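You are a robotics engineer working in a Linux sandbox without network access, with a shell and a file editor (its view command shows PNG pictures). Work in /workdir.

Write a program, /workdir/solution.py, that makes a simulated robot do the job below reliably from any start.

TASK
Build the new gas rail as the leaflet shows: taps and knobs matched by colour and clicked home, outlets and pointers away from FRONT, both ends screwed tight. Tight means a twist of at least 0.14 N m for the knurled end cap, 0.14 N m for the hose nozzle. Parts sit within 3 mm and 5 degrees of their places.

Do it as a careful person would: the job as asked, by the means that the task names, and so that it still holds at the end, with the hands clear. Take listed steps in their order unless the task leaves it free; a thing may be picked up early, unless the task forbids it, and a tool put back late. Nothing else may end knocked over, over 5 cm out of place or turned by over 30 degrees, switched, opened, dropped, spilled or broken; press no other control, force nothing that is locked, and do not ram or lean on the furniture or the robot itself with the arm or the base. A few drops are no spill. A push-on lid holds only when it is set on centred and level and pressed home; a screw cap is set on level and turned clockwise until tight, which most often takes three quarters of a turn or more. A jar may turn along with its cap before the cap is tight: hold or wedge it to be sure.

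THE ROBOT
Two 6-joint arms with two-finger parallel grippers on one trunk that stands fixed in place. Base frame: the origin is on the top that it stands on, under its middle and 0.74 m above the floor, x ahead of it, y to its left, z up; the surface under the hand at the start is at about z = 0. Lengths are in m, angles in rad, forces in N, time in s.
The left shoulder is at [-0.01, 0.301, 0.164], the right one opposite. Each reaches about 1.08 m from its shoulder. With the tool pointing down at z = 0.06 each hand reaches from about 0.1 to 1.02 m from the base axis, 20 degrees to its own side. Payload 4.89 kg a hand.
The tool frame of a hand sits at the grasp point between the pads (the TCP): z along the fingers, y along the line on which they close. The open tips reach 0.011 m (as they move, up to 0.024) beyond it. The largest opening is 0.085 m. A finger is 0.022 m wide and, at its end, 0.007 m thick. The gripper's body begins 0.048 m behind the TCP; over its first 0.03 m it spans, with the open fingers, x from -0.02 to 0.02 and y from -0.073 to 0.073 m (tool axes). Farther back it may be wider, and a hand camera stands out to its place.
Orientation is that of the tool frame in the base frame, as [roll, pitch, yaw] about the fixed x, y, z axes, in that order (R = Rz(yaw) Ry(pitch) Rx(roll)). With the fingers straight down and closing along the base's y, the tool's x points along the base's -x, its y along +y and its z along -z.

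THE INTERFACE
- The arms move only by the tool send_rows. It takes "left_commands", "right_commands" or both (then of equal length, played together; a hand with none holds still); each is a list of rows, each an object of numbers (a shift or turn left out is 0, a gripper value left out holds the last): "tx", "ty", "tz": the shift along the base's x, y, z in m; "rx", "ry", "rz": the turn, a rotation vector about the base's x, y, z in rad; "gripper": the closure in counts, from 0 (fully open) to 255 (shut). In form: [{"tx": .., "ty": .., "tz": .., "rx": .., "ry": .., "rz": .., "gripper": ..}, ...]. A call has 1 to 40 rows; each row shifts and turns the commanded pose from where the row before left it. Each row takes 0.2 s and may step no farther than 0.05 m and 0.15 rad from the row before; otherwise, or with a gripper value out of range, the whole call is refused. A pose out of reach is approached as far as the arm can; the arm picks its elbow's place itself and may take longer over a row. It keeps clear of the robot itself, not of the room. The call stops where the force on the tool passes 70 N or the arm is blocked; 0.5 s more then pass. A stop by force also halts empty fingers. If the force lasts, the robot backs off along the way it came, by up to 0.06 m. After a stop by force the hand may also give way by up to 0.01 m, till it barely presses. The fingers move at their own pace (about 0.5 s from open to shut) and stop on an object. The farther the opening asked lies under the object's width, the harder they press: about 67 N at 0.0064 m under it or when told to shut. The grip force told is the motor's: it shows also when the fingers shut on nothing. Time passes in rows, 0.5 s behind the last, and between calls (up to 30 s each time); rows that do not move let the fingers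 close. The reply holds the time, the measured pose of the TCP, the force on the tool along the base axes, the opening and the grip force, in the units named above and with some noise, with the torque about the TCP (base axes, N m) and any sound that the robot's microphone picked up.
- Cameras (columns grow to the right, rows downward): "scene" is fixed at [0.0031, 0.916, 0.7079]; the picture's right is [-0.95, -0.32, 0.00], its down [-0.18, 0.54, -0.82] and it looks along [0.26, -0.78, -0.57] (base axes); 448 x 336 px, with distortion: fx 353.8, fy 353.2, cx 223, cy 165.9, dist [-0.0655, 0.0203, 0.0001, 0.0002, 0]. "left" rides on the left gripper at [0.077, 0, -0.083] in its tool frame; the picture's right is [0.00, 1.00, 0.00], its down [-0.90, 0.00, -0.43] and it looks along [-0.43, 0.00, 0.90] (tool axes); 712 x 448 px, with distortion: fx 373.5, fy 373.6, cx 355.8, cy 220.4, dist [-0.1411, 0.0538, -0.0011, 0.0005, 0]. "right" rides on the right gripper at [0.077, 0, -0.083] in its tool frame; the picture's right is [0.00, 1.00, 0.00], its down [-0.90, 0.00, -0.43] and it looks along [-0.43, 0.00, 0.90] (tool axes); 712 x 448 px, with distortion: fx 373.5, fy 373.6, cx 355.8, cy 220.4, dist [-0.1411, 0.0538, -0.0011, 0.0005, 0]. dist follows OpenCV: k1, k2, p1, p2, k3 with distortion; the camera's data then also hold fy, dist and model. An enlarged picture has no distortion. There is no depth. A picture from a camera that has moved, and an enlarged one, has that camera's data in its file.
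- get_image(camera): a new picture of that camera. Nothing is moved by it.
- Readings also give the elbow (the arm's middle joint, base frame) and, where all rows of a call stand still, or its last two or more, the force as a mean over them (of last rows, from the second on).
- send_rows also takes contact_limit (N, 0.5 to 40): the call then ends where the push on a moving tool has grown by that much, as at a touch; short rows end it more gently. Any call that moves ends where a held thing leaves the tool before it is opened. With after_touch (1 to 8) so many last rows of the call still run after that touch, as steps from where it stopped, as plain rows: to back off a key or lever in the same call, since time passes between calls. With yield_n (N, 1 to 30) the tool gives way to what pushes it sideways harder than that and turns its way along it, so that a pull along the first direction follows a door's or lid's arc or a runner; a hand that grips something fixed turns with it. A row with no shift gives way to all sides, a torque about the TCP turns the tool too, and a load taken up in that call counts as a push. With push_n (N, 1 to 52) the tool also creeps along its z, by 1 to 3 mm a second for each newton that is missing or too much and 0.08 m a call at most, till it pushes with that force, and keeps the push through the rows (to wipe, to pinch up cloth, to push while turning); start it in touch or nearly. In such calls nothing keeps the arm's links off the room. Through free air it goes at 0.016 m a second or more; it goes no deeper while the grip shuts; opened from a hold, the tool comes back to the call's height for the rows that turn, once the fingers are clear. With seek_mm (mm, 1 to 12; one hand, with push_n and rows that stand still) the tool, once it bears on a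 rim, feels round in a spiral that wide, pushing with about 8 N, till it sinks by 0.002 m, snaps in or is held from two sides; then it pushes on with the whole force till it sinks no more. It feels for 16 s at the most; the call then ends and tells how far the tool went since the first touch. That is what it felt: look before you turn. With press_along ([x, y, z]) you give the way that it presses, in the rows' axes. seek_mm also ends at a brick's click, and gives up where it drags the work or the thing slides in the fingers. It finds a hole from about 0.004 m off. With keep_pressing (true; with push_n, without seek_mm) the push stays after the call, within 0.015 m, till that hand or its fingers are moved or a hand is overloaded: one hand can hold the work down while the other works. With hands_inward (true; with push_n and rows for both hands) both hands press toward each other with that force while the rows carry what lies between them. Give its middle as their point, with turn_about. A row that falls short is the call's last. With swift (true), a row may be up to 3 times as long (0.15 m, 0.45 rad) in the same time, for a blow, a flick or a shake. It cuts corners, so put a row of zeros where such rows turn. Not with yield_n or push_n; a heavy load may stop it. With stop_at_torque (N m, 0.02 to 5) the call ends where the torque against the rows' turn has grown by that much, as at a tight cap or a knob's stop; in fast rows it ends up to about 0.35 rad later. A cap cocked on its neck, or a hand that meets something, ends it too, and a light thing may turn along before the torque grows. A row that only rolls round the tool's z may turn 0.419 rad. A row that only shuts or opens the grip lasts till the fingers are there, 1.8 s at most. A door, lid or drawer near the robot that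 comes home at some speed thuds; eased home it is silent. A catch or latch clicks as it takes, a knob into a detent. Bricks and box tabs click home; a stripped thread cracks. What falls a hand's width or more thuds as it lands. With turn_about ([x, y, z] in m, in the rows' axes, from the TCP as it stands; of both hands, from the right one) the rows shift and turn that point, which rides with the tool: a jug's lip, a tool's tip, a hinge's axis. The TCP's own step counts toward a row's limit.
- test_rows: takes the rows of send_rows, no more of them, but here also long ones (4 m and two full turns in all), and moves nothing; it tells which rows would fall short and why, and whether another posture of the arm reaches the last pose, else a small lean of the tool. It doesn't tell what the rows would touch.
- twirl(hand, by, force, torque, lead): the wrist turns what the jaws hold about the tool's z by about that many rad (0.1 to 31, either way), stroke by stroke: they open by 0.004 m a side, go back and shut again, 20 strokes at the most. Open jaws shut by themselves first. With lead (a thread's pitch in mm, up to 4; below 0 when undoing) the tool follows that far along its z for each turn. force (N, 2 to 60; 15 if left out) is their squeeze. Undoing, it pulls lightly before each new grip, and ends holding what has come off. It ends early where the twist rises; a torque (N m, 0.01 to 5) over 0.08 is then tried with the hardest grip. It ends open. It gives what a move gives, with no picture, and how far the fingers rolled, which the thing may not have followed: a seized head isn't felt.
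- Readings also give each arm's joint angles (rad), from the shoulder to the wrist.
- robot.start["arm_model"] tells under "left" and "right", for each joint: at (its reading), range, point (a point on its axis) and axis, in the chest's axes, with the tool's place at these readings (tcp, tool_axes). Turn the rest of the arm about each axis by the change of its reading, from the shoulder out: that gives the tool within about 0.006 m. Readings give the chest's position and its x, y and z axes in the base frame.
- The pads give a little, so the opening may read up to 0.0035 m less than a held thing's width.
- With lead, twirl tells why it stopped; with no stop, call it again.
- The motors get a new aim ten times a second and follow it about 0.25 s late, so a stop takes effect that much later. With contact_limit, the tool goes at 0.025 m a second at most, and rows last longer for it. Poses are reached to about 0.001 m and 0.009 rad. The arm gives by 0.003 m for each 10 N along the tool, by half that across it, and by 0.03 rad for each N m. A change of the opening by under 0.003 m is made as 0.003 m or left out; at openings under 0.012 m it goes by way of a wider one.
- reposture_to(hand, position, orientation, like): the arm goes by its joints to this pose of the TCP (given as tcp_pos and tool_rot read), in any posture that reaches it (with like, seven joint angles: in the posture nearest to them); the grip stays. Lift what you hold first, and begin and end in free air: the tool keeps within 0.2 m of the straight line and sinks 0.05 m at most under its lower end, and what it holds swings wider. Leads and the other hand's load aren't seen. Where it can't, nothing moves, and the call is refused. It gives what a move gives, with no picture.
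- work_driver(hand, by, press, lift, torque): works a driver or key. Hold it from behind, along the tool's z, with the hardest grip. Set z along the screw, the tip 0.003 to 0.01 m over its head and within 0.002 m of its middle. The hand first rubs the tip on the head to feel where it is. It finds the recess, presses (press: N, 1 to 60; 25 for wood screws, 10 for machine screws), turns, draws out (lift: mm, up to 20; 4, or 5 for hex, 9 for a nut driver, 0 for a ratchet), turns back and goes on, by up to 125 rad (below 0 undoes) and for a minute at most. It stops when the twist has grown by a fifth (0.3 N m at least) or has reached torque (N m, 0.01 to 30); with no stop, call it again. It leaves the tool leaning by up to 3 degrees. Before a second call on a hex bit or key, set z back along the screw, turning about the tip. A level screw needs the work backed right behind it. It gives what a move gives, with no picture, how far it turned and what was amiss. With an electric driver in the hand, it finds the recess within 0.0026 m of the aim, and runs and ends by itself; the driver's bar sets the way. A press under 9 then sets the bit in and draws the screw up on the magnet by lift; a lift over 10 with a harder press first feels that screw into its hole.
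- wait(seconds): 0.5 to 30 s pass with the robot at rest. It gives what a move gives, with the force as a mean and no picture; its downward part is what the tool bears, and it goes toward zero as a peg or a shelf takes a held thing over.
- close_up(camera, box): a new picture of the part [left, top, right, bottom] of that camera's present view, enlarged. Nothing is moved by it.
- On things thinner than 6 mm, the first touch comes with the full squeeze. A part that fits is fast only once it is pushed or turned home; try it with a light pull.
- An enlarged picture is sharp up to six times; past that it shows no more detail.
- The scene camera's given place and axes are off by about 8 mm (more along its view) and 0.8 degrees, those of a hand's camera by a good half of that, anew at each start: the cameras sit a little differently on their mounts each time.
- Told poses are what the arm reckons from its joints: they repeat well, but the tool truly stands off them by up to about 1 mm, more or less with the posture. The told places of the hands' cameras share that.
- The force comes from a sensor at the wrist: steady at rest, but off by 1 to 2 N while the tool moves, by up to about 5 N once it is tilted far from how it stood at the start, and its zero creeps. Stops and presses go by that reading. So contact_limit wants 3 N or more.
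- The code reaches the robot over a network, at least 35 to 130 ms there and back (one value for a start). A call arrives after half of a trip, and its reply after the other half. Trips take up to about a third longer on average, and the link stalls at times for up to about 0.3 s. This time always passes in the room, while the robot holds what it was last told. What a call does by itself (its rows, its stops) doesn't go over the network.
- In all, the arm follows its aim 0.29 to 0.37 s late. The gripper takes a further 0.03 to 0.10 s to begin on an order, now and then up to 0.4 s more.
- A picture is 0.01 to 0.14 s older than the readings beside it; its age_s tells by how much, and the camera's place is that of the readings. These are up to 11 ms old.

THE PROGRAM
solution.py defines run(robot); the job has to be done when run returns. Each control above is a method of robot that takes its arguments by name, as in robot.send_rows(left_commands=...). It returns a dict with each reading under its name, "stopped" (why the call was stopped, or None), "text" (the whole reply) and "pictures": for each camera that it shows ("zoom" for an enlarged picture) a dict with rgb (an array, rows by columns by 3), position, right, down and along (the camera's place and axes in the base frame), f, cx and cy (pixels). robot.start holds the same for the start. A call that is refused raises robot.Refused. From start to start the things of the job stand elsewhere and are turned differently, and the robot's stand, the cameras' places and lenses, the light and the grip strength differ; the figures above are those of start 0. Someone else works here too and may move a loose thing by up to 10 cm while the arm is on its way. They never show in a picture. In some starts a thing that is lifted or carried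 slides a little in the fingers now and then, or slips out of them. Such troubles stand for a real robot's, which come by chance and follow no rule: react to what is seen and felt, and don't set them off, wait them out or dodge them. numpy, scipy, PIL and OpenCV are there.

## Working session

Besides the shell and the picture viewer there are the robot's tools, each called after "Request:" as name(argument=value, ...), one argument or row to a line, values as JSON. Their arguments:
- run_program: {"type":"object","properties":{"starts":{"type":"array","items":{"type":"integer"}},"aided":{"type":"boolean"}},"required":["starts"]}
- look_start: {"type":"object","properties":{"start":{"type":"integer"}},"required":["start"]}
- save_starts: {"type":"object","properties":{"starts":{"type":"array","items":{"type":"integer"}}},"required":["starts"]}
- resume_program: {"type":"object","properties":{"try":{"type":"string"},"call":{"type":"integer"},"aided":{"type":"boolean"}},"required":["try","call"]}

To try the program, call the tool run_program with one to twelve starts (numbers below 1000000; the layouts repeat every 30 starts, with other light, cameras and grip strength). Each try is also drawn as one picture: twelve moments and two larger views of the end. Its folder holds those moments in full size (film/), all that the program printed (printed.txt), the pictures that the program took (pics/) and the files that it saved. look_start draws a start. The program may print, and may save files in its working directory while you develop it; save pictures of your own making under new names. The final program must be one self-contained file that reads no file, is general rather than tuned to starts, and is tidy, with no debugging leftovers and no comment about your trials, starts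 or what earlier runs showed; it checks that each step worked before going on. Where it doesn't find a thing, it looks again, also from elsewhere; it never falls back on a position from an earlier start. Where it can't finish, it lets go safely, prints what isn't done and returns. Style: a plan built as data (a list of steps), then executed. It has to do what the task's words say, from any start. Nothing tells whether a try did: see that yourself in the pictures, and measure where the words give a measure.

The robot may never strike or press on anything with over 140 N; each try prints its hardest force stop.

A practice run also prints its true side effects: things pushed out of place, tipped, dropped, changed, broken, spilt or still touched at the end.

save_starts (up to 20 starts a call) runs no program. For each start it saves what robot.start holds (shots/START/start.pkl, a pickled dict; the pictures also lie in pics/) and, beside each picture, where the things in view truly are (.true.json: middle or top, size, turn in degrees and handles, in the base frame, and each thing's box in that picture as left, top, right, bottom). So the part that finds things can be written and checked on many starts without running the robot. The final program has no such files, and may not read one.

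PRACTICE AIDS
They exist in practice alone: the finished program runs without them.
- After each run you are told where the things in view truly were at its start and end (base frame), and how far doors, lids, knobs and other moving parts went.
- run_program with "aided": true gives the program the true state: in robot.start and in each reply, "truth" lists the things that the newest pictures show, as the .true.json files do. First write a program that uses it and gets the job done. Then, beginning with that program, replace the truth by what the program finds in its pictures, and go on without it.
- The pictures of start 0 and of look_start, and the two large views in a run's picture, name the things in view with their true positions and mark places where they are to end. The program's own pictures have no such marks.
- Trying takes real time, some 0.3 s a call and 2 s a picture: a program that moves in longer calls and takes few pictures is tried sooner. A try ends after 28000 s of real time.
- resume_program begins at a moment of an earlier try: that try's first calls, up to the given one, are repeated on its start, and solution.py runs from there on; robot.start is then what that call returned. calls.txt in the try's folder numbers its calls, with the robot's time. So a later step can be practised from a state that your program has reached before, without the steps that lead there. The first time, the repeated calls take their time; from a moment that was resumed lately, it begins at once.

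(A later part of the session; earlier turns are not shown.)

Request:
run_program(
  starts=[2,7,13,19,22,24,25,26],
  aided=true,
)

```text
start 2: the program ran to its end; ended at 75 s after 83 calls; force stops 0; side effects: none; picture: runs/013_start2/film.png
truly, at the start (base frame, m): ignition switch middle [0.416, 0.086, 0.018], turned -107.0 degrees; ignition switch middle [0.247, -0.123, 0.018], turned 86.0 degrees; ignition switch middle [0.153, -0.123, 0.014], turned 95.0 degrees; small gas tap middle [0.392, 0.338, 0.047], turned 0.0 degrees; small control knob middle [0.396, -0.259, 0.025], turned -164.0 degrees; medium gas tap middle [0.312, 0.338, 0.047], turned 0.0 degrees; medium control knob middle [0.295, -0.259, 0.025], turned 135.0 degrees; large gas tap middle [0.232, 0.338, 0.047], turned 0.0 degrees; large control knob middle [0.232, -0.24, 0.025], turned -80.0 degrees; knurled end cap middle [0.424, 0.257, 0.023], turned -84.0 degrees; hose nozzle middle [0.266, 0.424, 0.026], turned -33.0 degrees; wok hob leaflet middle [0.591, -0.155, 0.133], turned -90.0 degrees; gas rail leaflet middle [0.601, 0.332, 0.133], turned -90.0 degrees; orange t-shirt middle [0.318, -0.428, 0.036], its own corners (two of the hem, then the upper outer ends) [[0.322, -0.507, 0.005], [0.314, -0.435, 0.005], [0.416, -0.379, 0.005], [0.241, -0.483, 0.005]], the middle of its top edge [0.341, -0.344, 0.009], 21% lying open; washing basket middle [0.327, -0.431, 0.04], turned 0.0 degrees; new gas manifold middle [0.322, 0.08, 0.051], turned -90.0 degrees
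truly, at the end (base frame, m): ignition switch middle [0.416, 0.086, 0.018], turned -107.0 degrees; ignition switch middle [0.247, -0.123, 0.018], turned 86.0 degrees; ignition switch middle [0.153, -0.123, 0.014], turned 95.0 degrees; small gas tap middle [0.392, 0.338, 0.047], turned 0.0 degrees; small control knob middle [0.396, -0.259, 0.025], turned -164.0 degrees; medium gas tap middle [0.312, 0.338, 0.047], turned 0.0 degrees; medium control knob middle [0.295, -0.259, 0.025], turned 135.0 degrees; large gas tap middle [0.232, 0.338, 0.047], turned 0.0 degrees; large control knob middle [0.232, -0.24, 0.025], turned -80.0 degrees; knurled end cap middle [0.424, 0.257, 0.023], turned -84.0 degrees; hose nozzle middle [0.266, 0.424, 0.026], turned -33.0 degrees; orange t-shirt middle [0.318, -0.428, 0.036], its own corners (two of the hem, then the upper outer ends) [[0.322, -0.507, 0.005], [0.314, -0.435, 0.005], [0.416, -0.379, 0.005], [0.241, -0.483, 0.005]], the middle of its top edge [0.341, -0.344, 0.009], 21% lying open; washing basket middle [0.327, -0.431, 0.04], turned 0.0 degrees; checked tea towel middle [0.355, 0.62, 0.021], its own corners [[0.211, 0.62, 0.001], [0.367, 0.556, 0.001], [0.453, 0.685, 0.001], [0.317, 0.663, 0.004]], 22% lying open; gas rail leaflet middle [0.601, 0.332, 0.133], turned -90.0 degrees; new gas manifold middle [0.322, 0.08, 0.051], turned -90.0 degrees

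start 7: the program ran to its end; ended at 70 s after 83 calls; force stops 0; side effects: none; picture: runs/013_start7/film.png
truly, at the start (base frame, m): ignition switch middle [0.414, -0.081, 0.018], turned -108.0 degrees; ignition switch middle [0.334, -0.186, 0.018], turned -5.0 degrees; small gas tap middle [0.392, 0.288, 0.047], turned 0.0 degrees; small control knob middle [0.372, -0.286, 0.025], turned -157.0 degrees; medium gas tap middle [0.312, 0.288, 0.047], turned 0.0 degrees; medium control knob middle [0.312, -0.29, 0.025], turned -125.0 degrees; large gas tap middle [0.232, 0.288, 0.047], turned 0.0 degrees; large control knob middle [0.232, -0.29, 0.025], turned -80.0 degrees; knurled end cap middle [0.304, 0.392, 0.023], turned 9.0 degrees; hose nozzle middle [0.383, 0.338, 0.026], turned 95.0 degrees; gas rail leaflet middle [0.596, 0.26, 0.133], turned -89.0 degrees; wok hob leaflet middle [0.591, -0.205, 0.133], turned -90.0 degrees; new gas manifold middle [0.322, 0.03, 0.051], turned -90.0 degrees; orange t-shirt middle [0.318, -0.478, 0.036], its own corners (two of the hem, then the upper outer ends) [[0.322, -0.557, 0.005], [0.314, -0.485, 0.005], [0.416, -0.429, 0.005], [0.241, -0.533, 0.005]], the middle of its top edge [0.341, -0.394, 0.009], 21% lying open; washing basket middle [0.327, -0.481, 0.04], turned 0.0 degrees; gas rail work board middle [0.322, 0.03, 0.014], turned -90.0 degrees
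truly, at the end (base frame, m): ignition switch middle [0.414, -0.081, 0.018], turned -108.0 degrees; ignition switch middle [0.334, -0.186, 0.018], turned -5.0 degrees; ignition switch middle [0.161, -0.286, 0.014], turned 62.0 degrees; small gas tap middle [0.392, 0.288, 0.047], turned 0.0 degrees; small control knob middle [0.372, -0.286, 0.025], turned -157.0 degrees; medium gas tap middle [0.312, 0.288, 0.047], turned 0.0 degrees; medium control knob middle [0.312, -0.29, 0.025], turned -125.0 degrees; large gas tap middle [0.232, 0.288, 0.047], turned 0.0 degrees; large control knob middle [0.232, -0.29, 0.025], turned -80.0 degrees; knurled end cap middle [0.304, 0.392, 0.023], turned 9.0 degrees; hose nozzle middle [0.383, 0.338, 0.026], turned 95.0 degrees; orange t-shirt middle [0.318, -0.478, 0.036], its own corners (two of the hem, then the upper outer ends) [[0.322, -0.557, 0.005], [0.314, -0.485, 0.005], [0.416, -0.429, 0.005], [0.241, -0.533, 0.005]], the middle of its top edge [0.341, -0.394, 0.009], 21% lying open; washing basket middle [0.327, -0.481, 0.04], turned 0.0 degrees; checked tea towel middle [0.355, 0.57, 0.021], its own corners [[0.211, 0.57, 0.001], [0.367, 0.506, 0.001], [0.453, 0.635, 0.001], [0.317, 0.613, 0.004]], 22% lying open; new gas manifold middle [0.322, 0.03, 0.051], turned -90.0 degrees; wok hob leaflet middle [0.591, -0.205, 0.133], turned -90.0 degrees
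short right [np.float64(0.161), np.float64(-0.286), 0.17] [ 0.1936 -0.2688  0.1698]

start 13: the program ran to its end; ended at 74 s after 83 calls; force stops 0; side effects: none; picture: runs/013_start13/film.png
truly, at the start (base frame, m): ignition switch middle [0.439, 0.131, 0.018], turned 147.0 degrees; ignition switch middle [0.273, -0.071, 0.018], turned 159.0 degrees; small gas tap middle [0.392, 0.388, 0.047], turned 0.0 degrees; small control knob middle [0.402, -0.21, 0.025], turned 141.0 degrees; medium gas tap middle [0.312, 0.388, 0.047], turned 0.0 degrees; medium control knob middle [0.312, -0.19, 0.025], turned -125.0 degrees; large gas tap middle [0.232, 0.388, 0.047], turned 0.0 degrees; large control knob middle [0.232, -0.19, 0.025], turned -80.0 degrees; knurled end cap middle [0.277, 0.44, 0.023], turned 43.0 degrees; hose nozzle middle [0.351, 0.566, 0.014], turned 113.0 degrees; gas rail leaflet middle [0.602, 0.381, 0.133], turned -90.0 degrees; wok hob leaflet middle [0.591, -0.105, 0.133], turned -90.0 degrees; orange t-shirt middle [0.318, -0.378, 0.036], its own corners (two of the hem, then the upper outer ends) [[0.322, -0.457, 0.005], [0.314, -0.385, 0.005], [0.416, -0.329, 0.005], [0.241, -0.433, 0.005]], the middle of its top edge [0.341, -0.294, 0.009], 21% lying open; washing basket middle [0.327, -0.381, 0.04], turned 0.0 degrees; new gas manifold middle [0.322, 0.13, 0.051], turned -90.0 degrees; gas rail work board middle [0.322, 0.13, 0.014], turned -90.0 degrees
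truly, at the end (base frame, m): ignition switch middle [0.439, 0.131, 0.018], turned 147.0 degrees; ignition switch middle [0.273, -0.071, 0.018], turned 159.0 degrees; ignition switch middle [0.137, -0.163, 0.006], turned -130.0 degrees; small gas tap middle [0.392, 0.388, 0.047], turned 0.0 degrees; small control knob middle [0.402, -0.21, 0.025], turned 141.0 degrees; medium gas tap middle [0.312, 0.388, 0.047], turned 0.0 degrees; medium control knob middle [0.312, -0.19, 0.025], turned -125.0 degrees; large gas tap middle [0.232, 0.388, 0.047], turned 0.0 degrees; large control knob middle [0.232, -0.19, 0.025], turned -80.0 degrees; knurled end cap middle [0.277, 0.44, 0.023], turned 43.0 degrees; hose nozzle middle [0.351, 0.566, 0.014], turned 113.0 degrees; orange t-shirt middle [0.318, -0.378, 0.036], its own corners (two of the hem, then the upper outer ends) [[0.322, -0.457, 0.005], [0.314, -0.385, 0.005], [0.416, -0.329, 0.005], [0.241, -0.433, 0.005]], the middle of its top edge [0.341, -0.294, 0.009], 21% lying open; washing basket middle [0.327, -0.381, 0.04], turned 0.0 degrees; gas rail leaflet middle [0.602, 0.381, 0.133], turned -90.0 degrees; new gas manifold middle [0.322, 0.13, 0.051], turned -90.0 degrees; checked tea towel middle [0.355, 0.67, 0.021], its own corners [[0.211, 0.67, 0.001], [0.367, 0.606, 0.001], [0.453, 0.734, 0.001], [0.318, 0.713, 0.004]], 22% lying open

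start 19: the program ran to its end; ended at 70 s after 83 calls; force stops 0; side effects: none; picture: runs/013_start19/film.png
truly, at the start (base frame, m): ignition switch middle [0.404, 0.007, 0.018], turned 135.0 degrees; ignition switch middle [0.227, -0.028, 0.018], turned -45.0 degrees; ignition switch middle [0.205, -0.132, 0.018], turned 118.0 degrees; small gas tap middle [0.392, 0.388, 0.047], turned 0.0 degrees; small control knob middle [0.392, -0.19, 0.025], turned -70.0 degrees; medium gas tap middle [0.312, 0.388, 0.047], turned 0.0 degrees; medium control knob middle [0.312, -0.19, 0.025], turned -125.0 degrees; large gas tap middle [0.232, 0.388, 0.047], turned 0.0 degrees; large control knob middle [0.232, -0.19, 0.025], turned -80.0 degrees; knurled end cap middle [0.382, 0.558, 0.013], turned 6.0 degrees; hose nozzle middle [0.437, 0.305, 0.026], turned 121.0 degrees; orange t-shirt middle [0.318, -0.378, 0.036], its own corners (two of the hem, then the upper outer ends) [[0.322, -0.457, 0.005], [0.314, -0.385, 0.005], [0.416, -0.329, 0.005], [0.241, -0.433, 0.005]], the middle of its top edge [0.341, -0.294, 0.009], 21% lying open; wok hob leaflet middle [0.591, -0.105, 0.133], turned -90.0 degrees; washing basket middle [0.327, -0.381, 0.04], turned 0.0 degrees; gas rail leaflet middle [0.6, 0.358, 0.133], turned -91.0 degrees; new gas manifold middle [0.322, 0.13, 0.051], turned -90.0 degrees
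truly, at the end (base frame, m): ignition switch middle [0.404, 0.007, 0.018], turned 135.0 degrees; ignition switch middle [0.227, -0.028, 0.018], turned -45.0 degrees; ignition switch middle [0.205, -0.132, 0.018], turned 118.0 degrees; small gas tap middle [0.392, 0.388, 0.047], turned 0.0 degrees; small control knob middle [0.392, -0.19, 0.025], turned -70.0 degrees; medium gas tap middle [0.312, 0.388, 0.047], turned 0.0 degrees; medium control knob middle [0.312, -0.19, 0.025], turned -125.0 degrees; large gas tap middle [0.232, 0.388, 0.047], turned 0.0 degrees; large control knob middle [0.232, -0.19, 0.025], turned -80.0 degrees; knurled end cap middle [0.382, 0.558, 0.013], turned 6.0 degrees; hose nozzle middle [0.437, 0.305, 0.026], turned 121.0 degrees; orange t-shirt middle [0.318, -0.378, 0.036], its own corners (two of the hem, then the upper outer ends) [[0.322, -0.457, 0.005], [0.314, -0.385, 0.005], [0.416, -0.329, 0.005], [0.241, -0.433, 0.005]], the middle of its top edge [0.341, -0.294, 0.009], 21% lying open; washing basket middle [0.327, -0.381, 0.04], turned 0.0 degrees; gas rail leaflet middle [0.6, 0.358, 0.133], turned -91.0 degrees; new gas manifold middle [0.322, 0.13, 0.051], turned -90.0 degrees; checked tea towel middle [0.355, 0.67, 0.021], its own corners [[0.211, 0.67, 0.001], [0.367, 0.606, 0.001], [0.453, 0.735, 0.001], [0.317, 0.713, 0.004]], 22% lying open

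start 22: the program ran to its end; ended at 72 s after 83 calls; force stops 0; side effects: none; picture: runs/013_start22/film.png
truly, at the start (base frame, m): ignition switch middle [0.31, -0.084, 0.018], turned 98.0 degrees; ignition switch middle [0.153, -0.224, 0.011], turned -142.0 degrees; small gas tap middle [0.392, 0.388, 0.047], turned 0.0 degrees; small control knob middle [0.401, -0.199, 0.025], turned -52.0 degrees; medium gas tap middle [0.312, 0.388, 0.047], turned 0.0 degrees; medium control knob middle [0.312, -0.19, 0.025], turned -125.0 degrees; large gas tap middle [0.232, 0.388, 0.047], turned 0.0 degrees; large control knob middle [0.232, -0.19, 0.025], turned -80.0 degrees; knurled end cap middle [0.333, 0.524, 0.023], turned 8.0 degrees; hose nozzle middle [0.433, 0.466, 0.026], turned 180.0 degrees; wok hob leaflet middle [0.591, -0.105, 0.133], turned -90.0 degrees; checked tea towel middle [0.355, 0.67, 0.021], its own corners [[0.211, 0.67, 0.001], [0.367, 0.606, 0.001], [0.453, 0.735, 0.001], [0.317, 0.713, 0.004]], 22% lying open; orange t-shirt middle [0.318, -0.378, 0.036], its own corners (two of the hem, then the upper outer ends) [[0.322, -0.457, 0.005], [0.314, -0.385, 0.005], [0.416, -0.329, 0.005], [0.241, -0.433, 0.005]], the middle of its top edge [0.341, -0.294, 0.009], 21% lying open; washing basket middle [0.327, -0.381, 0.04], turned 0.0 degrees
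truly, at the end (base frame, m): ignition switch middle [0.417, 0.014, 0.018], turned 163.0 degrees; ignition switch middle [0.31, -0.084, 0.018], turned 98.0 degrees; ignition switch middle [0.153, -0.224, 0.011], turned -142.0 degrees; small gas tap middle [0.392, 0.388, 0.047], turned 0.0 degrees; small control knob middle [0.401, -0.199, 0.025], turned -52.0 degrees; medium gas tap middle [0.312, 0.388, 0.047], turned 0.0 degrees; medium control knob middle [0.312, -0.19, 0.025], turned -125.0 degrees; large gas tap middle [0.232, 0.388, 0.047], turned 0.0 degrees; large control knob middle [0.232, -0.19, 0.025], turned -80.0 degrees; knurled end cap middle [0.333, 0.524, 0.023], turned 8.0 degrees; hose nozzle middle [0.433, 0.466, 0.026], turned 180.0 degrees; orange t-shirt middle [0.318, -0.378, 0.036], its own corners (two of the hem, then the upper outer ends) [[0.322, -0.457, 0.005], [0.314, -0.385, 0.005], [0.416, -0.329, 0.005], [0.241, -0.433, 0.005]], the middle of its top edge [0.341, -0.294, 0.009], 21% lying open; washing basket middle [0.327, -0.381, 0.04], turned 0.0 degrees; gas rail leaflet middle [0.595, 0.364, 0.133], turned -91.0 degrees; new gas manifold middle [0.322, 0.13, 0.051], turned -90.0 degrees; checked tea towel middle [0.355, 0.67, 0.021], its own corners [[0.211, 0.67, 0.001], [0.367, 0.606, 0.001], [0.453, 0.735, 0.001], [0.317, 0.713, 0.004]], 22% lying open

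start 24: the program ran to its end; ended at 73 s after 83 calls; force stops 0; side effects: none; picture: runs/013_start24/film.png
truly, at the start (base frame, m): ignition switch middle [0.497, 0.082, 0.018], turned -167.0 degrees; ignition switch middle [0.321, -0.072, 0.018], turned 48.0 degrees; small gas tap middle [0.442, 0.388, 0.047], turned 0.0 degrees; small control knob middle [0.446, -0.203, 0.025], turned 74.0 degrees; medium gas tap middle [0.362, 0.388, 0.047], turned 0.0 degrees; medium control knob middle [0.362, -0.19, 0.025], turned -125.0 degrees; large gas tap middle [0.282, 0.388, 0.047], turned 0.0 degrees; large control knob middle [0.282, -0.19, 0.025], turned -80.0 degrees; knurled end cap middle [0.508, 0.311, 0.023], turned 129.0 degrees; hose nozzle middle [0.459, 0.284, 0.026], turned 10.0 degrees; gas rail leaflet middle [0.641, 0.365, 0.133], turned -90.0 degrees; wok hob leaflet middle [0.641, -0.105, 0.133], turned -90.0 degrees; new gas manifold middle [0.372, 0.13, 0.051], turned -90.0 degrees; orange t-shirt middle [0.368, -0.378, 0.036], its own corners (two of the hem, then the upper outer ends) [[0.372, -0.457, 0.005], [0.364, -0.385, 0.005], [0.466, -0.329, 0.005], [0.291, -0.433, 0.005]], the middle of its top edge [0.391, -0.294, 0.009], 21% lying open; gas rail work board middle [0.372, 0.13, 0.014], turned -90.0 degrees; washing basket middle [0.377, -0.381, 0.04], turned 0.0 degrees
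truly, at the end (base frame, m): ignition switch middle [0.497, 0.082, 0.018], turned -167.0 degrees; ignition switch middle [0.321, -0.072, 0.018], turned 48.0 degrees; ignition switch middle [0.18, -0.093, 0.006], turned -35.0 degrees; small gas tap middle [0.442, 0.388, 0.047], turned 0.0 degrees; small control knob middle [0.446, -0.203, 0.025], turned 74.0 degrees; medium gas tap middle [0.362, 0.388, 0.047], turned 0.0 degrees; medium control knob middle [0.362, -0.19, 0.025], turned -125.0 degrees; large gas tap middle [0.282, 0.388, 0.047], turned 0.0 degrees; large control knob middle [0.282, -0.19, 0.025], turned -80.0 degrees; knurled end cap middle [0.508, 0.311, 0.023], turned 129.0 degrees; hose nozzle middle [0.459, 0.284, 0.026], turned 10.0 degrees; orange t-shirt middle [0.368, -0.378, 0.036], its own corners (two of the hem, then the upper outer ends) [[0.372, -0.457, 0.005], [0.364, -0.385, 0.005], [0.466, -0.329, 0.005], [0.291, -0.433, 0.005]], the middle of its top edge [0.391, -0.294, 0.009], 21% lying open; washing basket middle [0.377, -0.381, 0.04], turned 0.0 degrees; new gas manifold middle [0.372, 0.13, 0.051], turned -90.0 degrees; gas rail leaflet middle [0.641, 0.365, 0.133], turned -90.0 degrees; checked tea towel middle [0.405, 0.67, 0.021], its own corners [[0.261, 0.67, 0.001], [0.417, 0.606, 0.001], [0.503, 0.734, 0.001], [0.368, 0.713, 0.004]], 22% lying open

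start 25: the program ran to its end; ended at 70 s after 83 calls; force stops 0; side effects: none; picture: runs/013_start25/film.png
truly, at the start (base frame, m): ignition switch middle [0.499, -0.292, 0.018], turned 4.0 degrees; ignition switch middle [0.362, -0.2, 0.018], turned -90.0 degrees; ignition switch middle [0.241, -0.158, 0.018], turned -112.0 degrees; small gas tap middle [0.442, 0.288, 0.047], turned 0.0 degrees; small control knob middle [0.45, -0.277, 0.025], turned -101.0 degrees; medium gas tap middle [0.362, 0.288, 0.047], turned 0.0 degrees; medium control knob middle [0.362, -0.29, 0.025], turned -125.0 degrees; large gas tap middle [0.282, 0.288, 0.047], turned 0.0 degrees; large control knob middle [0.282, -0.29, 0.025], turned -80.0 degrees; knurled end cap middle [0.465, 0.454, 0.013], turned -3.0 degrees; hose nozzle middle [0.472, 0.191, 0.026], turned -174.0 degrees; orange t-shirt middle [0.368, -0.478, 0.036], its own corners (two of the hem, then the upper outer ends) [[0.372, -0.557, 0.005], [0.364, -0.485, 0.005], [0.466, -0.429, 0.005], [0.291, -0.533, 0.005]], the middle of its top edge [0.391, -0.394, 0.009], 21% lying open; washing basket middle [0.377, -0.481, 0.04], turned 0.0 degrees; wok hob leaflet middle [0.641, -0.205, 0.133], turned -90.0 degrees; new gas manifold middle [0.372, 0.03, 0.051], turned -90.0 degrees; gas rail work board middle [0.372, 0.03, 0.014], turned -90.0 degrees
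truly, at the end (base frame, m): ignition switch middle [0.499, -0.292, 0.018], turned 4.0 degrees; ignition switch middle [0.362, -0.2, 0.018], turned -90.0 degrees; ignition switch middle [0.241, -0.158, 0.018], turned -112.0 degrees; small gas tap middle [0.442, 0.288, 0.047], turned 0.0 degrees; small control knob middle [0.45, -0.277, 0.025], turned -101.0 degrees; medium gas tap middle [0.362, 0.288, 0.047], turned 0.0 degrees; medium control knob middle [0.362, -0.29, 0.025], turned -125.0 degrees; large gas tap middle [0.282, 0.288, 0.047], turned 0.0 degrees; large control knob middle [0.282, -0.29, 0.025], turned -80.0 degrees; knurled end cap middle [0.465, 0.454, 0.013], turned -3.0 degrees; hose nozzle middle [0.472, 0.191, 0.026], turned -174.0 degrees; orange t-shirt middle [0.368, -0.478, 0.036], its own corners (two of the hem, then the upper outer ends) [[0.372, -0.557, 0.005], [0.364, -0.485, 0.005], [0.466, -0.429, 0.005], [0.291, -0.533, 0.005]], the middle of its top edge [0.391, -0.394, 0.009], 21% lying open; washing basket middle [0.377, -0.481, 0.04], turned 0.0 degrees; checked tea towel middle [0.405, 0.57, 0.021], its own corners [[0.261, 0.57, 0.001], [0.417, 0.506, 0.001], [0.503, 0.635, 0.001], [0.367, 0.613, 0.004]], 22% lying open; new gas manifold middle [0.372, 0.03, 0.051], turned -90.0 degrees; wok hob leaflet middle [0.641, -0.205, 0.133], turned -90.0 degrees

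start 26: the program ran to its end; ended at 73 s after 83 calls; force stops 0; side effects: none; picture: runs/013_start26/film.png
truly, at the start (base frame, m): ignition switch middle [0.486, -0.267, 0.018], turned -4.0 degrees; ignition switch middle [0.225, -0.222, 0.018], turned 10.0 degrees; small gas tap middle [0.442, 0.188, 0.047], turned 0.0 degrees; small control knob middle [0.442, -0.39, 0.025], turned -70.0 degrees; medium gas tap middle [0.362, 0.188, 0.047], turned 0.0 degrees; medium control knob middle [0.362, -0.39, 0.025], turned -125.0 degrees; large gas tap middle [0.282, 0.188, 0.047], turned 0.0 degrees; large control knob middle [0.282, -0.39, 0.025], turned -80.0 degrees; knurled end cap middle [0.308, 0.312, 0.023], turned 114.0 degrees; hose nozzle middle [0.464, 0.063, 0.026], turned -168.0 degrees; new gas manifold middle [0.372, -0.07, 0.051], turned -90.0 degrees; gas rail work board middle [0.372, -0.07, 0.014], turned -90.0 degrees; orange t-shirt middle [0.368, -0.578, 0.036], its own corners (two of the hem, then the upper outer ends) [[0.373, -0.657, 0.005], [0.364, -0.585, 0.005], [0.466, -0.529, 0.005], [0.291, -0.633, 0.005]], the middle of its top edge [0.391, -0.494, 0.009], 21% lying open; gas rail leaflet middle [0.644, 0.218, 0.133], turned -90.0 degrees; washing basket middle [0.377, -0.581, 0.04], turned 0.0 degrees; wok hob leaflet middle [0.641, -0.305, 0.133], turned -90.0 degrees
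truly, at the end (base frame, m): ignition switch middle [0.486, -0.267, 0.018], turned -4.0 degrees; ignition switch middle [0.225, -0.222, 0.018], turned 10.0 degrees; ignition switch middle [0.211, -0.352, 0.014], turned 157.0 degrees; small gas tap middle [0.442, 0.188, 0.047], turned 0.0 degrees; small control knob middle [0.442, -0.39, 0.025], turned -70.0 degrees; medium gas tap middle [0.362, 0.188, 0.047], turned 0.0 degrees; medium control knob middle [0.362, -0.39, 0.025], turned -125.0 degrees; large gas tap middle [0.282, 0.188, 0.047], turned 0.0 degrees; large control knob middle [0.282, -0.39, 0.025], turned -80.0 degrees; knurled end cap middle [0.308, 0.312, 0.023], turned 114.0 degrees; hose nozzle middle [0.464, 0.063, 0.026], turned -168.0 degrees; orange t-shirt middle [0.368, -0.578, 0.036], its own corners (two of the hem, then the upper outer ends) [[0.373, -0.657, 0.005], [0.364, -0.585, 0.005], [0.466, -0.529, 0.005], [0.291, -0.633, 0.005]], the middle of its top edge [0.391, -0.494, 0.009], 21% lying open; washing basket middle [0.377, -0.581, 0.04], turned 0.0 degrees; checked tea towel middle [0.405, 0.47, 0.021], its own corners [[0.261, 0.47, 0.001], [0.417, 0.406, 0.001], [0.503, 0.535, 0.001], [0.368, 0.513, 0.004]], 22% lying open; new gas manifold middle [0.372, -0.07, 0.051], turned -90.0 degrees; red tape gun middle [0.287, 0.665, 0.029], turned 0.0 degrees
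short right [np.float64(0.211), np.float64(-0.352), 0.17] [ 0.2124 -0.336   0.1701]
```

```bash
cd /workdir && ls && cat devlib.py && cat vis0.py
```

```text
__pycache__
devlib.py
geo1.py
geo2.py
geo3.py
pics
runs
sheet.py
shots
solution.py
start0
t1.py
tab.py
v
vis0.py
x0.pkl
import numpy as np, cv2, pickle
from scipy.spatial.transform import Rotation as Rot
np.set_printoptions(precision=4, suppress=True, linewidth=160)
def rx(a): return Rot.from_rotvec([a,0,0]).as_matrix()
def ry(a): return Rot.from_rotvec([0,a,0]).as_matrix()
def rz(a): return Rot.from_rotvec([0,0,a]).as_matrix()
DOWN=np.diag([-1.,1,-1])
D=np.radians
class Dev:
    def __init__(s,robot):
        s.r=robot; s.last=robot.start
    def pose(s,h):
        return np.array(s.last[h+'_tcp_pos']),Rot.from_euler('xyz',s.last[h+'_tool_rot']).as_matrix()
    def show(s,h,tag=''):
        l=s.last
        print(tag,'t',l['time'],'p',l[h+'_tcp_pos'],'r',np.degrees(l[h+'_tool_rot']).round(1),'F',l[h+'_ft_force'],'T',l[h+'_ft_torque'],'w',l[h+'_gripper_width'],'gf',l[h+'_finger_force'],'q',l[h+'_joint angles'],'STOP' if l['stopped'] else '',l['stopped'] or '')
    def call(s,name,**k):
        s.last=getattr(s.r,name)(**k); return s.last
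    def rows(s,h,rows,**k):
        return s.call('send_rows',**{h+'_commands':rows},**k)
    def move(s,h,p=None,R=None,g=None,step=0.04,turn=0.13,**k):
        p0,R0=s.pose(h)
        dp=np.zeros(3) if p is None else np.array(p)-p0
        dr=np.zeros(3) if R is None else Rot.from_matrix(R@R0.T).as_rotvec()
        n=int(max(1,np.ceil(np.linalg.norm(dp)/step),np.ceil(np.linalg.norm(dr)/turn)))
        row=dict(zip(['tx','ty','tz','rx','ry','rz'],map(float,np.r_[dp,dr]/n)))
        if g is not None: row['gripper']=g
        while n>0:
            s.rows(h,[row]*min(n,40),**k); n-=40
        return s.last
    def grip(s,h,g):
        return s.rows(h,[{'gripper':g}])
    def pic(s,c,name=None):
        r=s.r.get_image(camera=c); p=r['pictures'][c]
        if name: cv2.imwrite(name+'.png',p['rgb'][...,::-1])
        return p
    def zoom(s,c,box,name=None):
        r=s.r.close_up(camera=c,box=[int(b) for b in box]); p=r['pictures']['zoom']
        if name: cv2.imwrite(name+'.png',p['rgb'][...,::-1])
        return p
def project(p,X):
    X=np.atleast_2d(X)-p['position']
    z=X@p['along']; x=X@p['right']/z; y=X@p['down']/z
    k=p.get('dist')
    if k is not None:
        r2=x*x+y*y; g=1+k[0]*r2+k[1]*r2*r2
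        x,y=x*g+2*k[2]*x*y+k[3]*(r2+2*x*x),y*g+k[2]*(r2+2*y*y)+2*k[3]*x*y
    return np.c_[p['f']*x+p['cx'],p.get('fy',p['f'])*y+p['cy']]
CAM=np.array([0.077,0,-0.083]); CAL=np.array([-0.4317,0,0.902])
def zoom_at(d,h,X,size,name=None,p=None):
    p=p or d.pic(h)
    c=project(p,X)[0]; dist=(np.array(X)-p['position'])@p['along']
    hh=max(size/dist*p['f']/2,38); ww=hh*712/448
    x0=np.clip(c[0]-ww,0,711-2*ww); y0=np.clip(c[1]-hh,0,447-2*hh)
    return d.zoom(h,[x0,y0,x0+2*ww,y0+2*hh],name)
def things(d,name):
    t=d.last['truth']
    if isinstance(t,dict): t=t['things']
    return [x for x in t if name in x['name']]
def counts(w): return int(round(np.clip(255*(1-w/0.0852),0,255)))
def extra(d):
    std=('time','left_','right_','chest','left joints','right joints')
    print('   TEXT:',' | '.join(l for l in d.last['text'].split('\n') if not l.startswith(std))[:600], '| keys',[k for k in d.last if not k.startswith(std) and k not in('stopped','text','truth','pictures')])
def tr(d,name,cam='left'):
    r=d.r.get_image(camera=cam); t=r['truth']
    if isinstance(t,dict): t=t['things']
    print('   TRUTH',[(x['centre'],x['yaw'],x['tilt']) for x in t if name in x['name']])
STD=set(['time','chest position','chest axes','stopped','text','truth','pictures']+[h+k for h in('left','right') for k in ['_tcp_pos','_tool_rot','_ft_force','_ft_torque','_gripper_width','_finger_force','_joint angles','_elbow'," joints allow a turn about the tool's z of"]])
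def S(d,h,t):
    l=d.last; ex=[x for x in l['text'].split('\n') if x.split(":")[0] not in STD and "mean force" not in x]
    print(t,l[h+'_tcp_pos'],'F',l[h+'_ft_force'],'T',l[h+'_ft_torque'],'w',l[h+'_gripper_width'],l[h+'_finger_force'],' | '.join(ex)[:300])
import numpy as np, cv2
from scipy.spatial import ConvexHull
from scipy.spatial.transform import Rotation as Rot
from scipy.ndimage import map_coordinates
np.set_printoptions(precision=4, suppress=True, linewidth=160)
MM=1e-3
def rv(v): return Rot.from_rotvec(v).as_matrix()
def rz(a): return rv([0,0,a])
def ring(r,z,x=0,y=0,n=40):
    a=np.linspace(0,2*np.pi,n+1)
    return np.c_[x+r*np.cos(a),y+r*np.sin(a),np.full(n+1,z)]*MM
def turned(prof,x=0,y=0): return np.vstack([ring(r,z,x,y)[:-1] for r,z in prof])
def block(lo,hi,e=0):
    lo,hi=np.array(lo,float),np.array(hi,float)
    dirs=np.array([[i,j,k] for i in (0,.5,1) for j in (0,.5,1) for k in (0,.5,1) if max(i,j,k)==1]); dirs/=np.linalg.norm(dirs,axis=1)[:,None]
    out=[]
    for s in np.array([[i,j,k] for i in (-1,1) for j in (-1,1) for k in (-1,1)]):
        c=np.where(s>0,hi-e,lo+e); out.append(c+dirs*s*e if e else c[None])
    return np.vstack(out)*MM
def rect(x0,x1,y0,y1,z): return np.array([[x0,y0,z],[x1,y0,z],[x1,y1,z],[x0,y1,z],[x0,y0,z]])*MM
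class View:
    def __init__(s,p,mount=np.zeros(6)):
        s.p=p; s.rgb=p['rgb']; s.R0=np.c_[p['right'],p['down'],p['along']]; s.c0=np.array(p['position'])
        u,_,v=np.linalg.svd(s.R0); s.R0=u@v
        s.k=np.array(p.get('dist',np.zeros(5))); s.f=np.array([p['f'],p.get('fy',p['f'])]); s.o=np.array([p['cx'],p['cy']])
        s.set(mount); s.im=cv2.GaussianBlur(np.sqrt(s.rgb.astype(np.float32)/255),(0,0),0.8)
    def set(s,m): s.c=s.c0+s.R0@m[:3]; s.R=s.R0@rv(m[3:]); return s
    def px(s,X):
        Y=(X-s.c)@s.R; x,y=Y[...,0]/Y[...,2],Y[...,1]/Y[...,2]; k=s.k
        r2=x*x+y*y; g=1+k[0]*r2+k[1]*r2*r2
        return np.stack([x*g+2*k[2]*x*y+k[3]*(r2+2*x*x),y*g+k[2]*(r2+2*y*y)+2*k[3]*x*y],-1)*s.f+s.o
    def ray(s,uv):
        K=np.array([[s.f[0],0,s.o[0]],[0,s.f[1],s.o[1]],[0,0,1]])
        n=cv2.undistortPoints(np.array(uv,float).reshape(-1,1,2),K,s.k).reshape(-1,2)
        return np.c_[n,np.ones(len(n))]@s.R.T
    def at(s,uv,z):
        r=s.ray(uv); return s.c+r*((z-s.c[2])/r[:,2])[:,None]
def resample(line,ds):
    d=np.r_[0,np.cumsum(np.linalg.norm(np.diff(line,axis=0),axis=1))]
    t=np.arange(ds/2,d[-1],ds); i=np.searchsorted(d,t)-1
    T=(line[i+1]-line[i])/(d[i+1]-d[i])[:,None]
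    return line[i]+T*(t-d[i])[:,None],T
def planes(v): return np.unique(ConvexHull(v).equations.round(6),axis=0)
def hidden(P,eye,pls,eps=2e-4):
    h=np.zeros(len(P),bool)
    for E in pls:
        a=P@E[:,:3].T+E[:,3]+eps; b=(eye-P)@E[:,:3].T
        with np.errstate(all='ignore'): t=-a/b
        h|=np.maximum(np.where(b<0,t,0).max(1),0)<np.where(b>=0,t,1).min(1)
    return h
def outline(solids,lines,eye,ds=1e-3):
    L=list(lines)
    for v in solids:
        w=v.mean(0)-eye; w/=np.linalg.norm(w); a=np.cross(w,[.3,.5,.8]); a/=np.linalg.norm(a)
        Y=(v-eye)@np.c_[a,np.cross(w,a),w]
        i=cv2.convexHull((Y[:,:2]/Y[:,2:]*1e3).astype(np.float32),returnPoints=False).ravel()
        L.append(v[np.r_[i,i[0]]])
    P,T=map(np.vstack,zip(*[resample(l,ds) for l in L]))
    k=~hidden(P,eye,[planes(v) for v in solids])
    return P[k],T[k]
def draw(v,P,scale=1,im=None,col=(255,0,255)):
    if im is None: im=cv2.resize(v.rgb[...,::-1],None,fx=scale,fy=scale,interpolation=cv2.INTER_CUBIC)
    for u in (v.px(P)+.5)*scale-.5:
        if abs(u).max()<1e4: cv2.circle(im,tuple((u*16).round().astype(int)),12,col,-1,cv2.LINE_AA,4)
    return im
def edges(v,P,T,reach):
    """nearest strong edge along the normal; reach in m"""
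    u=v.px(P); t=v.px(P+1e-4*T)-u; t/=np.linalg.norm(t,axis=1)[:,None]+1e-12; n=np.c_[-t[:,1],t[:,0]]
    sc=v.f[0]/((P-v.c)@v.R[:,2]); W=np.maximum(reach*sc,2.0)
    s=np.linspace(-1,1,41)[None]*W[:,None]
    G=0
    for o in (-2,0,2):
        q=(u+o*t)[:,None]+s[...,None]*n[:,None]
        f=lambda d: cv2.remap(v.im,(q[...,0]+d*n[:,:1]).astype(np.float32),(q[...,1]+d*n[:,1:]).astype(np.float32),cv2.INTER_CUBIC,borderMode=cv2.BORDER_REPLICATE)
        G=G+(f(.7)-f(-.7))/4.2
    g=np.linalg.norm(G,axis=2)
    pk=np.zeros_like(g); pk[:,1:-1]=(g[:,1:-1]>=g[:,:-2])*(g[:,1:-1]>g[:,2:])*np.sqrt(g[:,1:-1])
    i=(pk*np.exp(-1.5*(s/W[:,None])**2)).argmax(1).clip(1,39); r=np.arange(len(P))
    a,b,c=g[r,i-1],g[r,i],g[r,i+1]; off=s[r,i]+(0.5*(a-c)/(a-2*b+c-1e-9)).clip(-.5,.5)*W/20
    ok=(pk[r,i]>0)&(b>0.008)&(u>3).all(1)&(u<np.array(v.rgb.shape[1::-1])-4).all(1)
    return u+off[:,None]*n,n,ok*np.minimum(b/0.03,1),sc
from scipy.spatial import cKDTree
def normals(v,P,T):
    u=v.px(P); t=v.px(P+1e-4*T)-u; t/=np.linalg.norm(t,axis=1)[:,None]+1e-12
    return u,np.c_[-t[:,1],t[:,0]]
def best_shift(v,P,T,reach,step=3):
    u,n=normals(v,P,T); H,W=v.im.shape[:2]
    im=cv2.GaussianBlur(v.im,(0,0),step/1.5); gx=cv2.Sobel(im,-1,1,0)/8; gy=cv2.Sobel(im,-1,0,1)/8
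    a,b,c=(gx*gx).sum(2),(gx*gy).sum(2),(gy*gy).sum(2); s=a+c+0.003**2
    A,B=(a-c)/s,2*b/s; c2,s2=n[:,0]**2-n[:,1]**2,2*n[:,0]*n[:,1]
    r=np.arange(-reach,reach+1,step); best=[]
    for dy in r:
        x=(u[:,0][None]+r[:,None]).astype(int); y=(u[:,1]+dy).astype(int)[None]+0*x
        ok=(x>=0)&(x<W)&(y>=0)&(y<H); x=x.clip(0,W-1); y=y.clip(0,H-1)
        best.append(((A[y,x]*c2+B[y,x]*s2)*ok).sum(1))
    best=np.array(best); i,j=np.unravel_index(best.argmax(),best.shape)
    return np.array([r[j],r[i]]),best.max()/len(u)
def generic_fit(views,build,x0,free,reaches,prior=None,ds=1e-3,verbose=True):
    """build(x,view)-> sets view mount, returns world P,T"""
    x=dict(x0)
    for reach in reaches:
        obs=[]
        for v in views:
            P,T=build(x,v,ds); e,n,w,sc=edges(v,P,T,reach); k=w>0; obs.append((e[k],n[k],w[k],sc[k],P[k]))
        def res(x,ds_):
            out=[]
            for v,(e,n,w,sc,P0) in zip(views,obs):
                P,T=build(x,v,ds_); i=cKDTree(P).query(P0)[1]; u,nn=normals(v,P[i],T[i])
                out.append(((e-u)*nn).sum(1)*np.sign((nn*n).sum(1))/sc/MM)
            return np.concatenate(out)
        r=res(x,ds); w=np.concatenate([o[2] for o in obs])/(1+(r/(reach/MM/4))**2)
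        J=np.array([(res({**x,k:x[k]+0.05},ds)-r)/0.05 for k in free]).T
        bad=abs(J).max(1)>30; w[bad]=0
        dx=-np.linalg.solve(J.T@(J*w[:,None])+0.5*np.eye(len(free)),J.T@(w*r))
        for k,d in zip(free,dx): x[k]+=d
        if verbose: print(reach,'med',np.median(abs(r)).round(3),'step',abs(dx).max().round(2))
    return x
def mount_of(x): return np.array([x['m0']*MM,x['m1']*MM,x['m2']*MM,*np.radians([x['m3'],x['m4'],x['m5']])])
```

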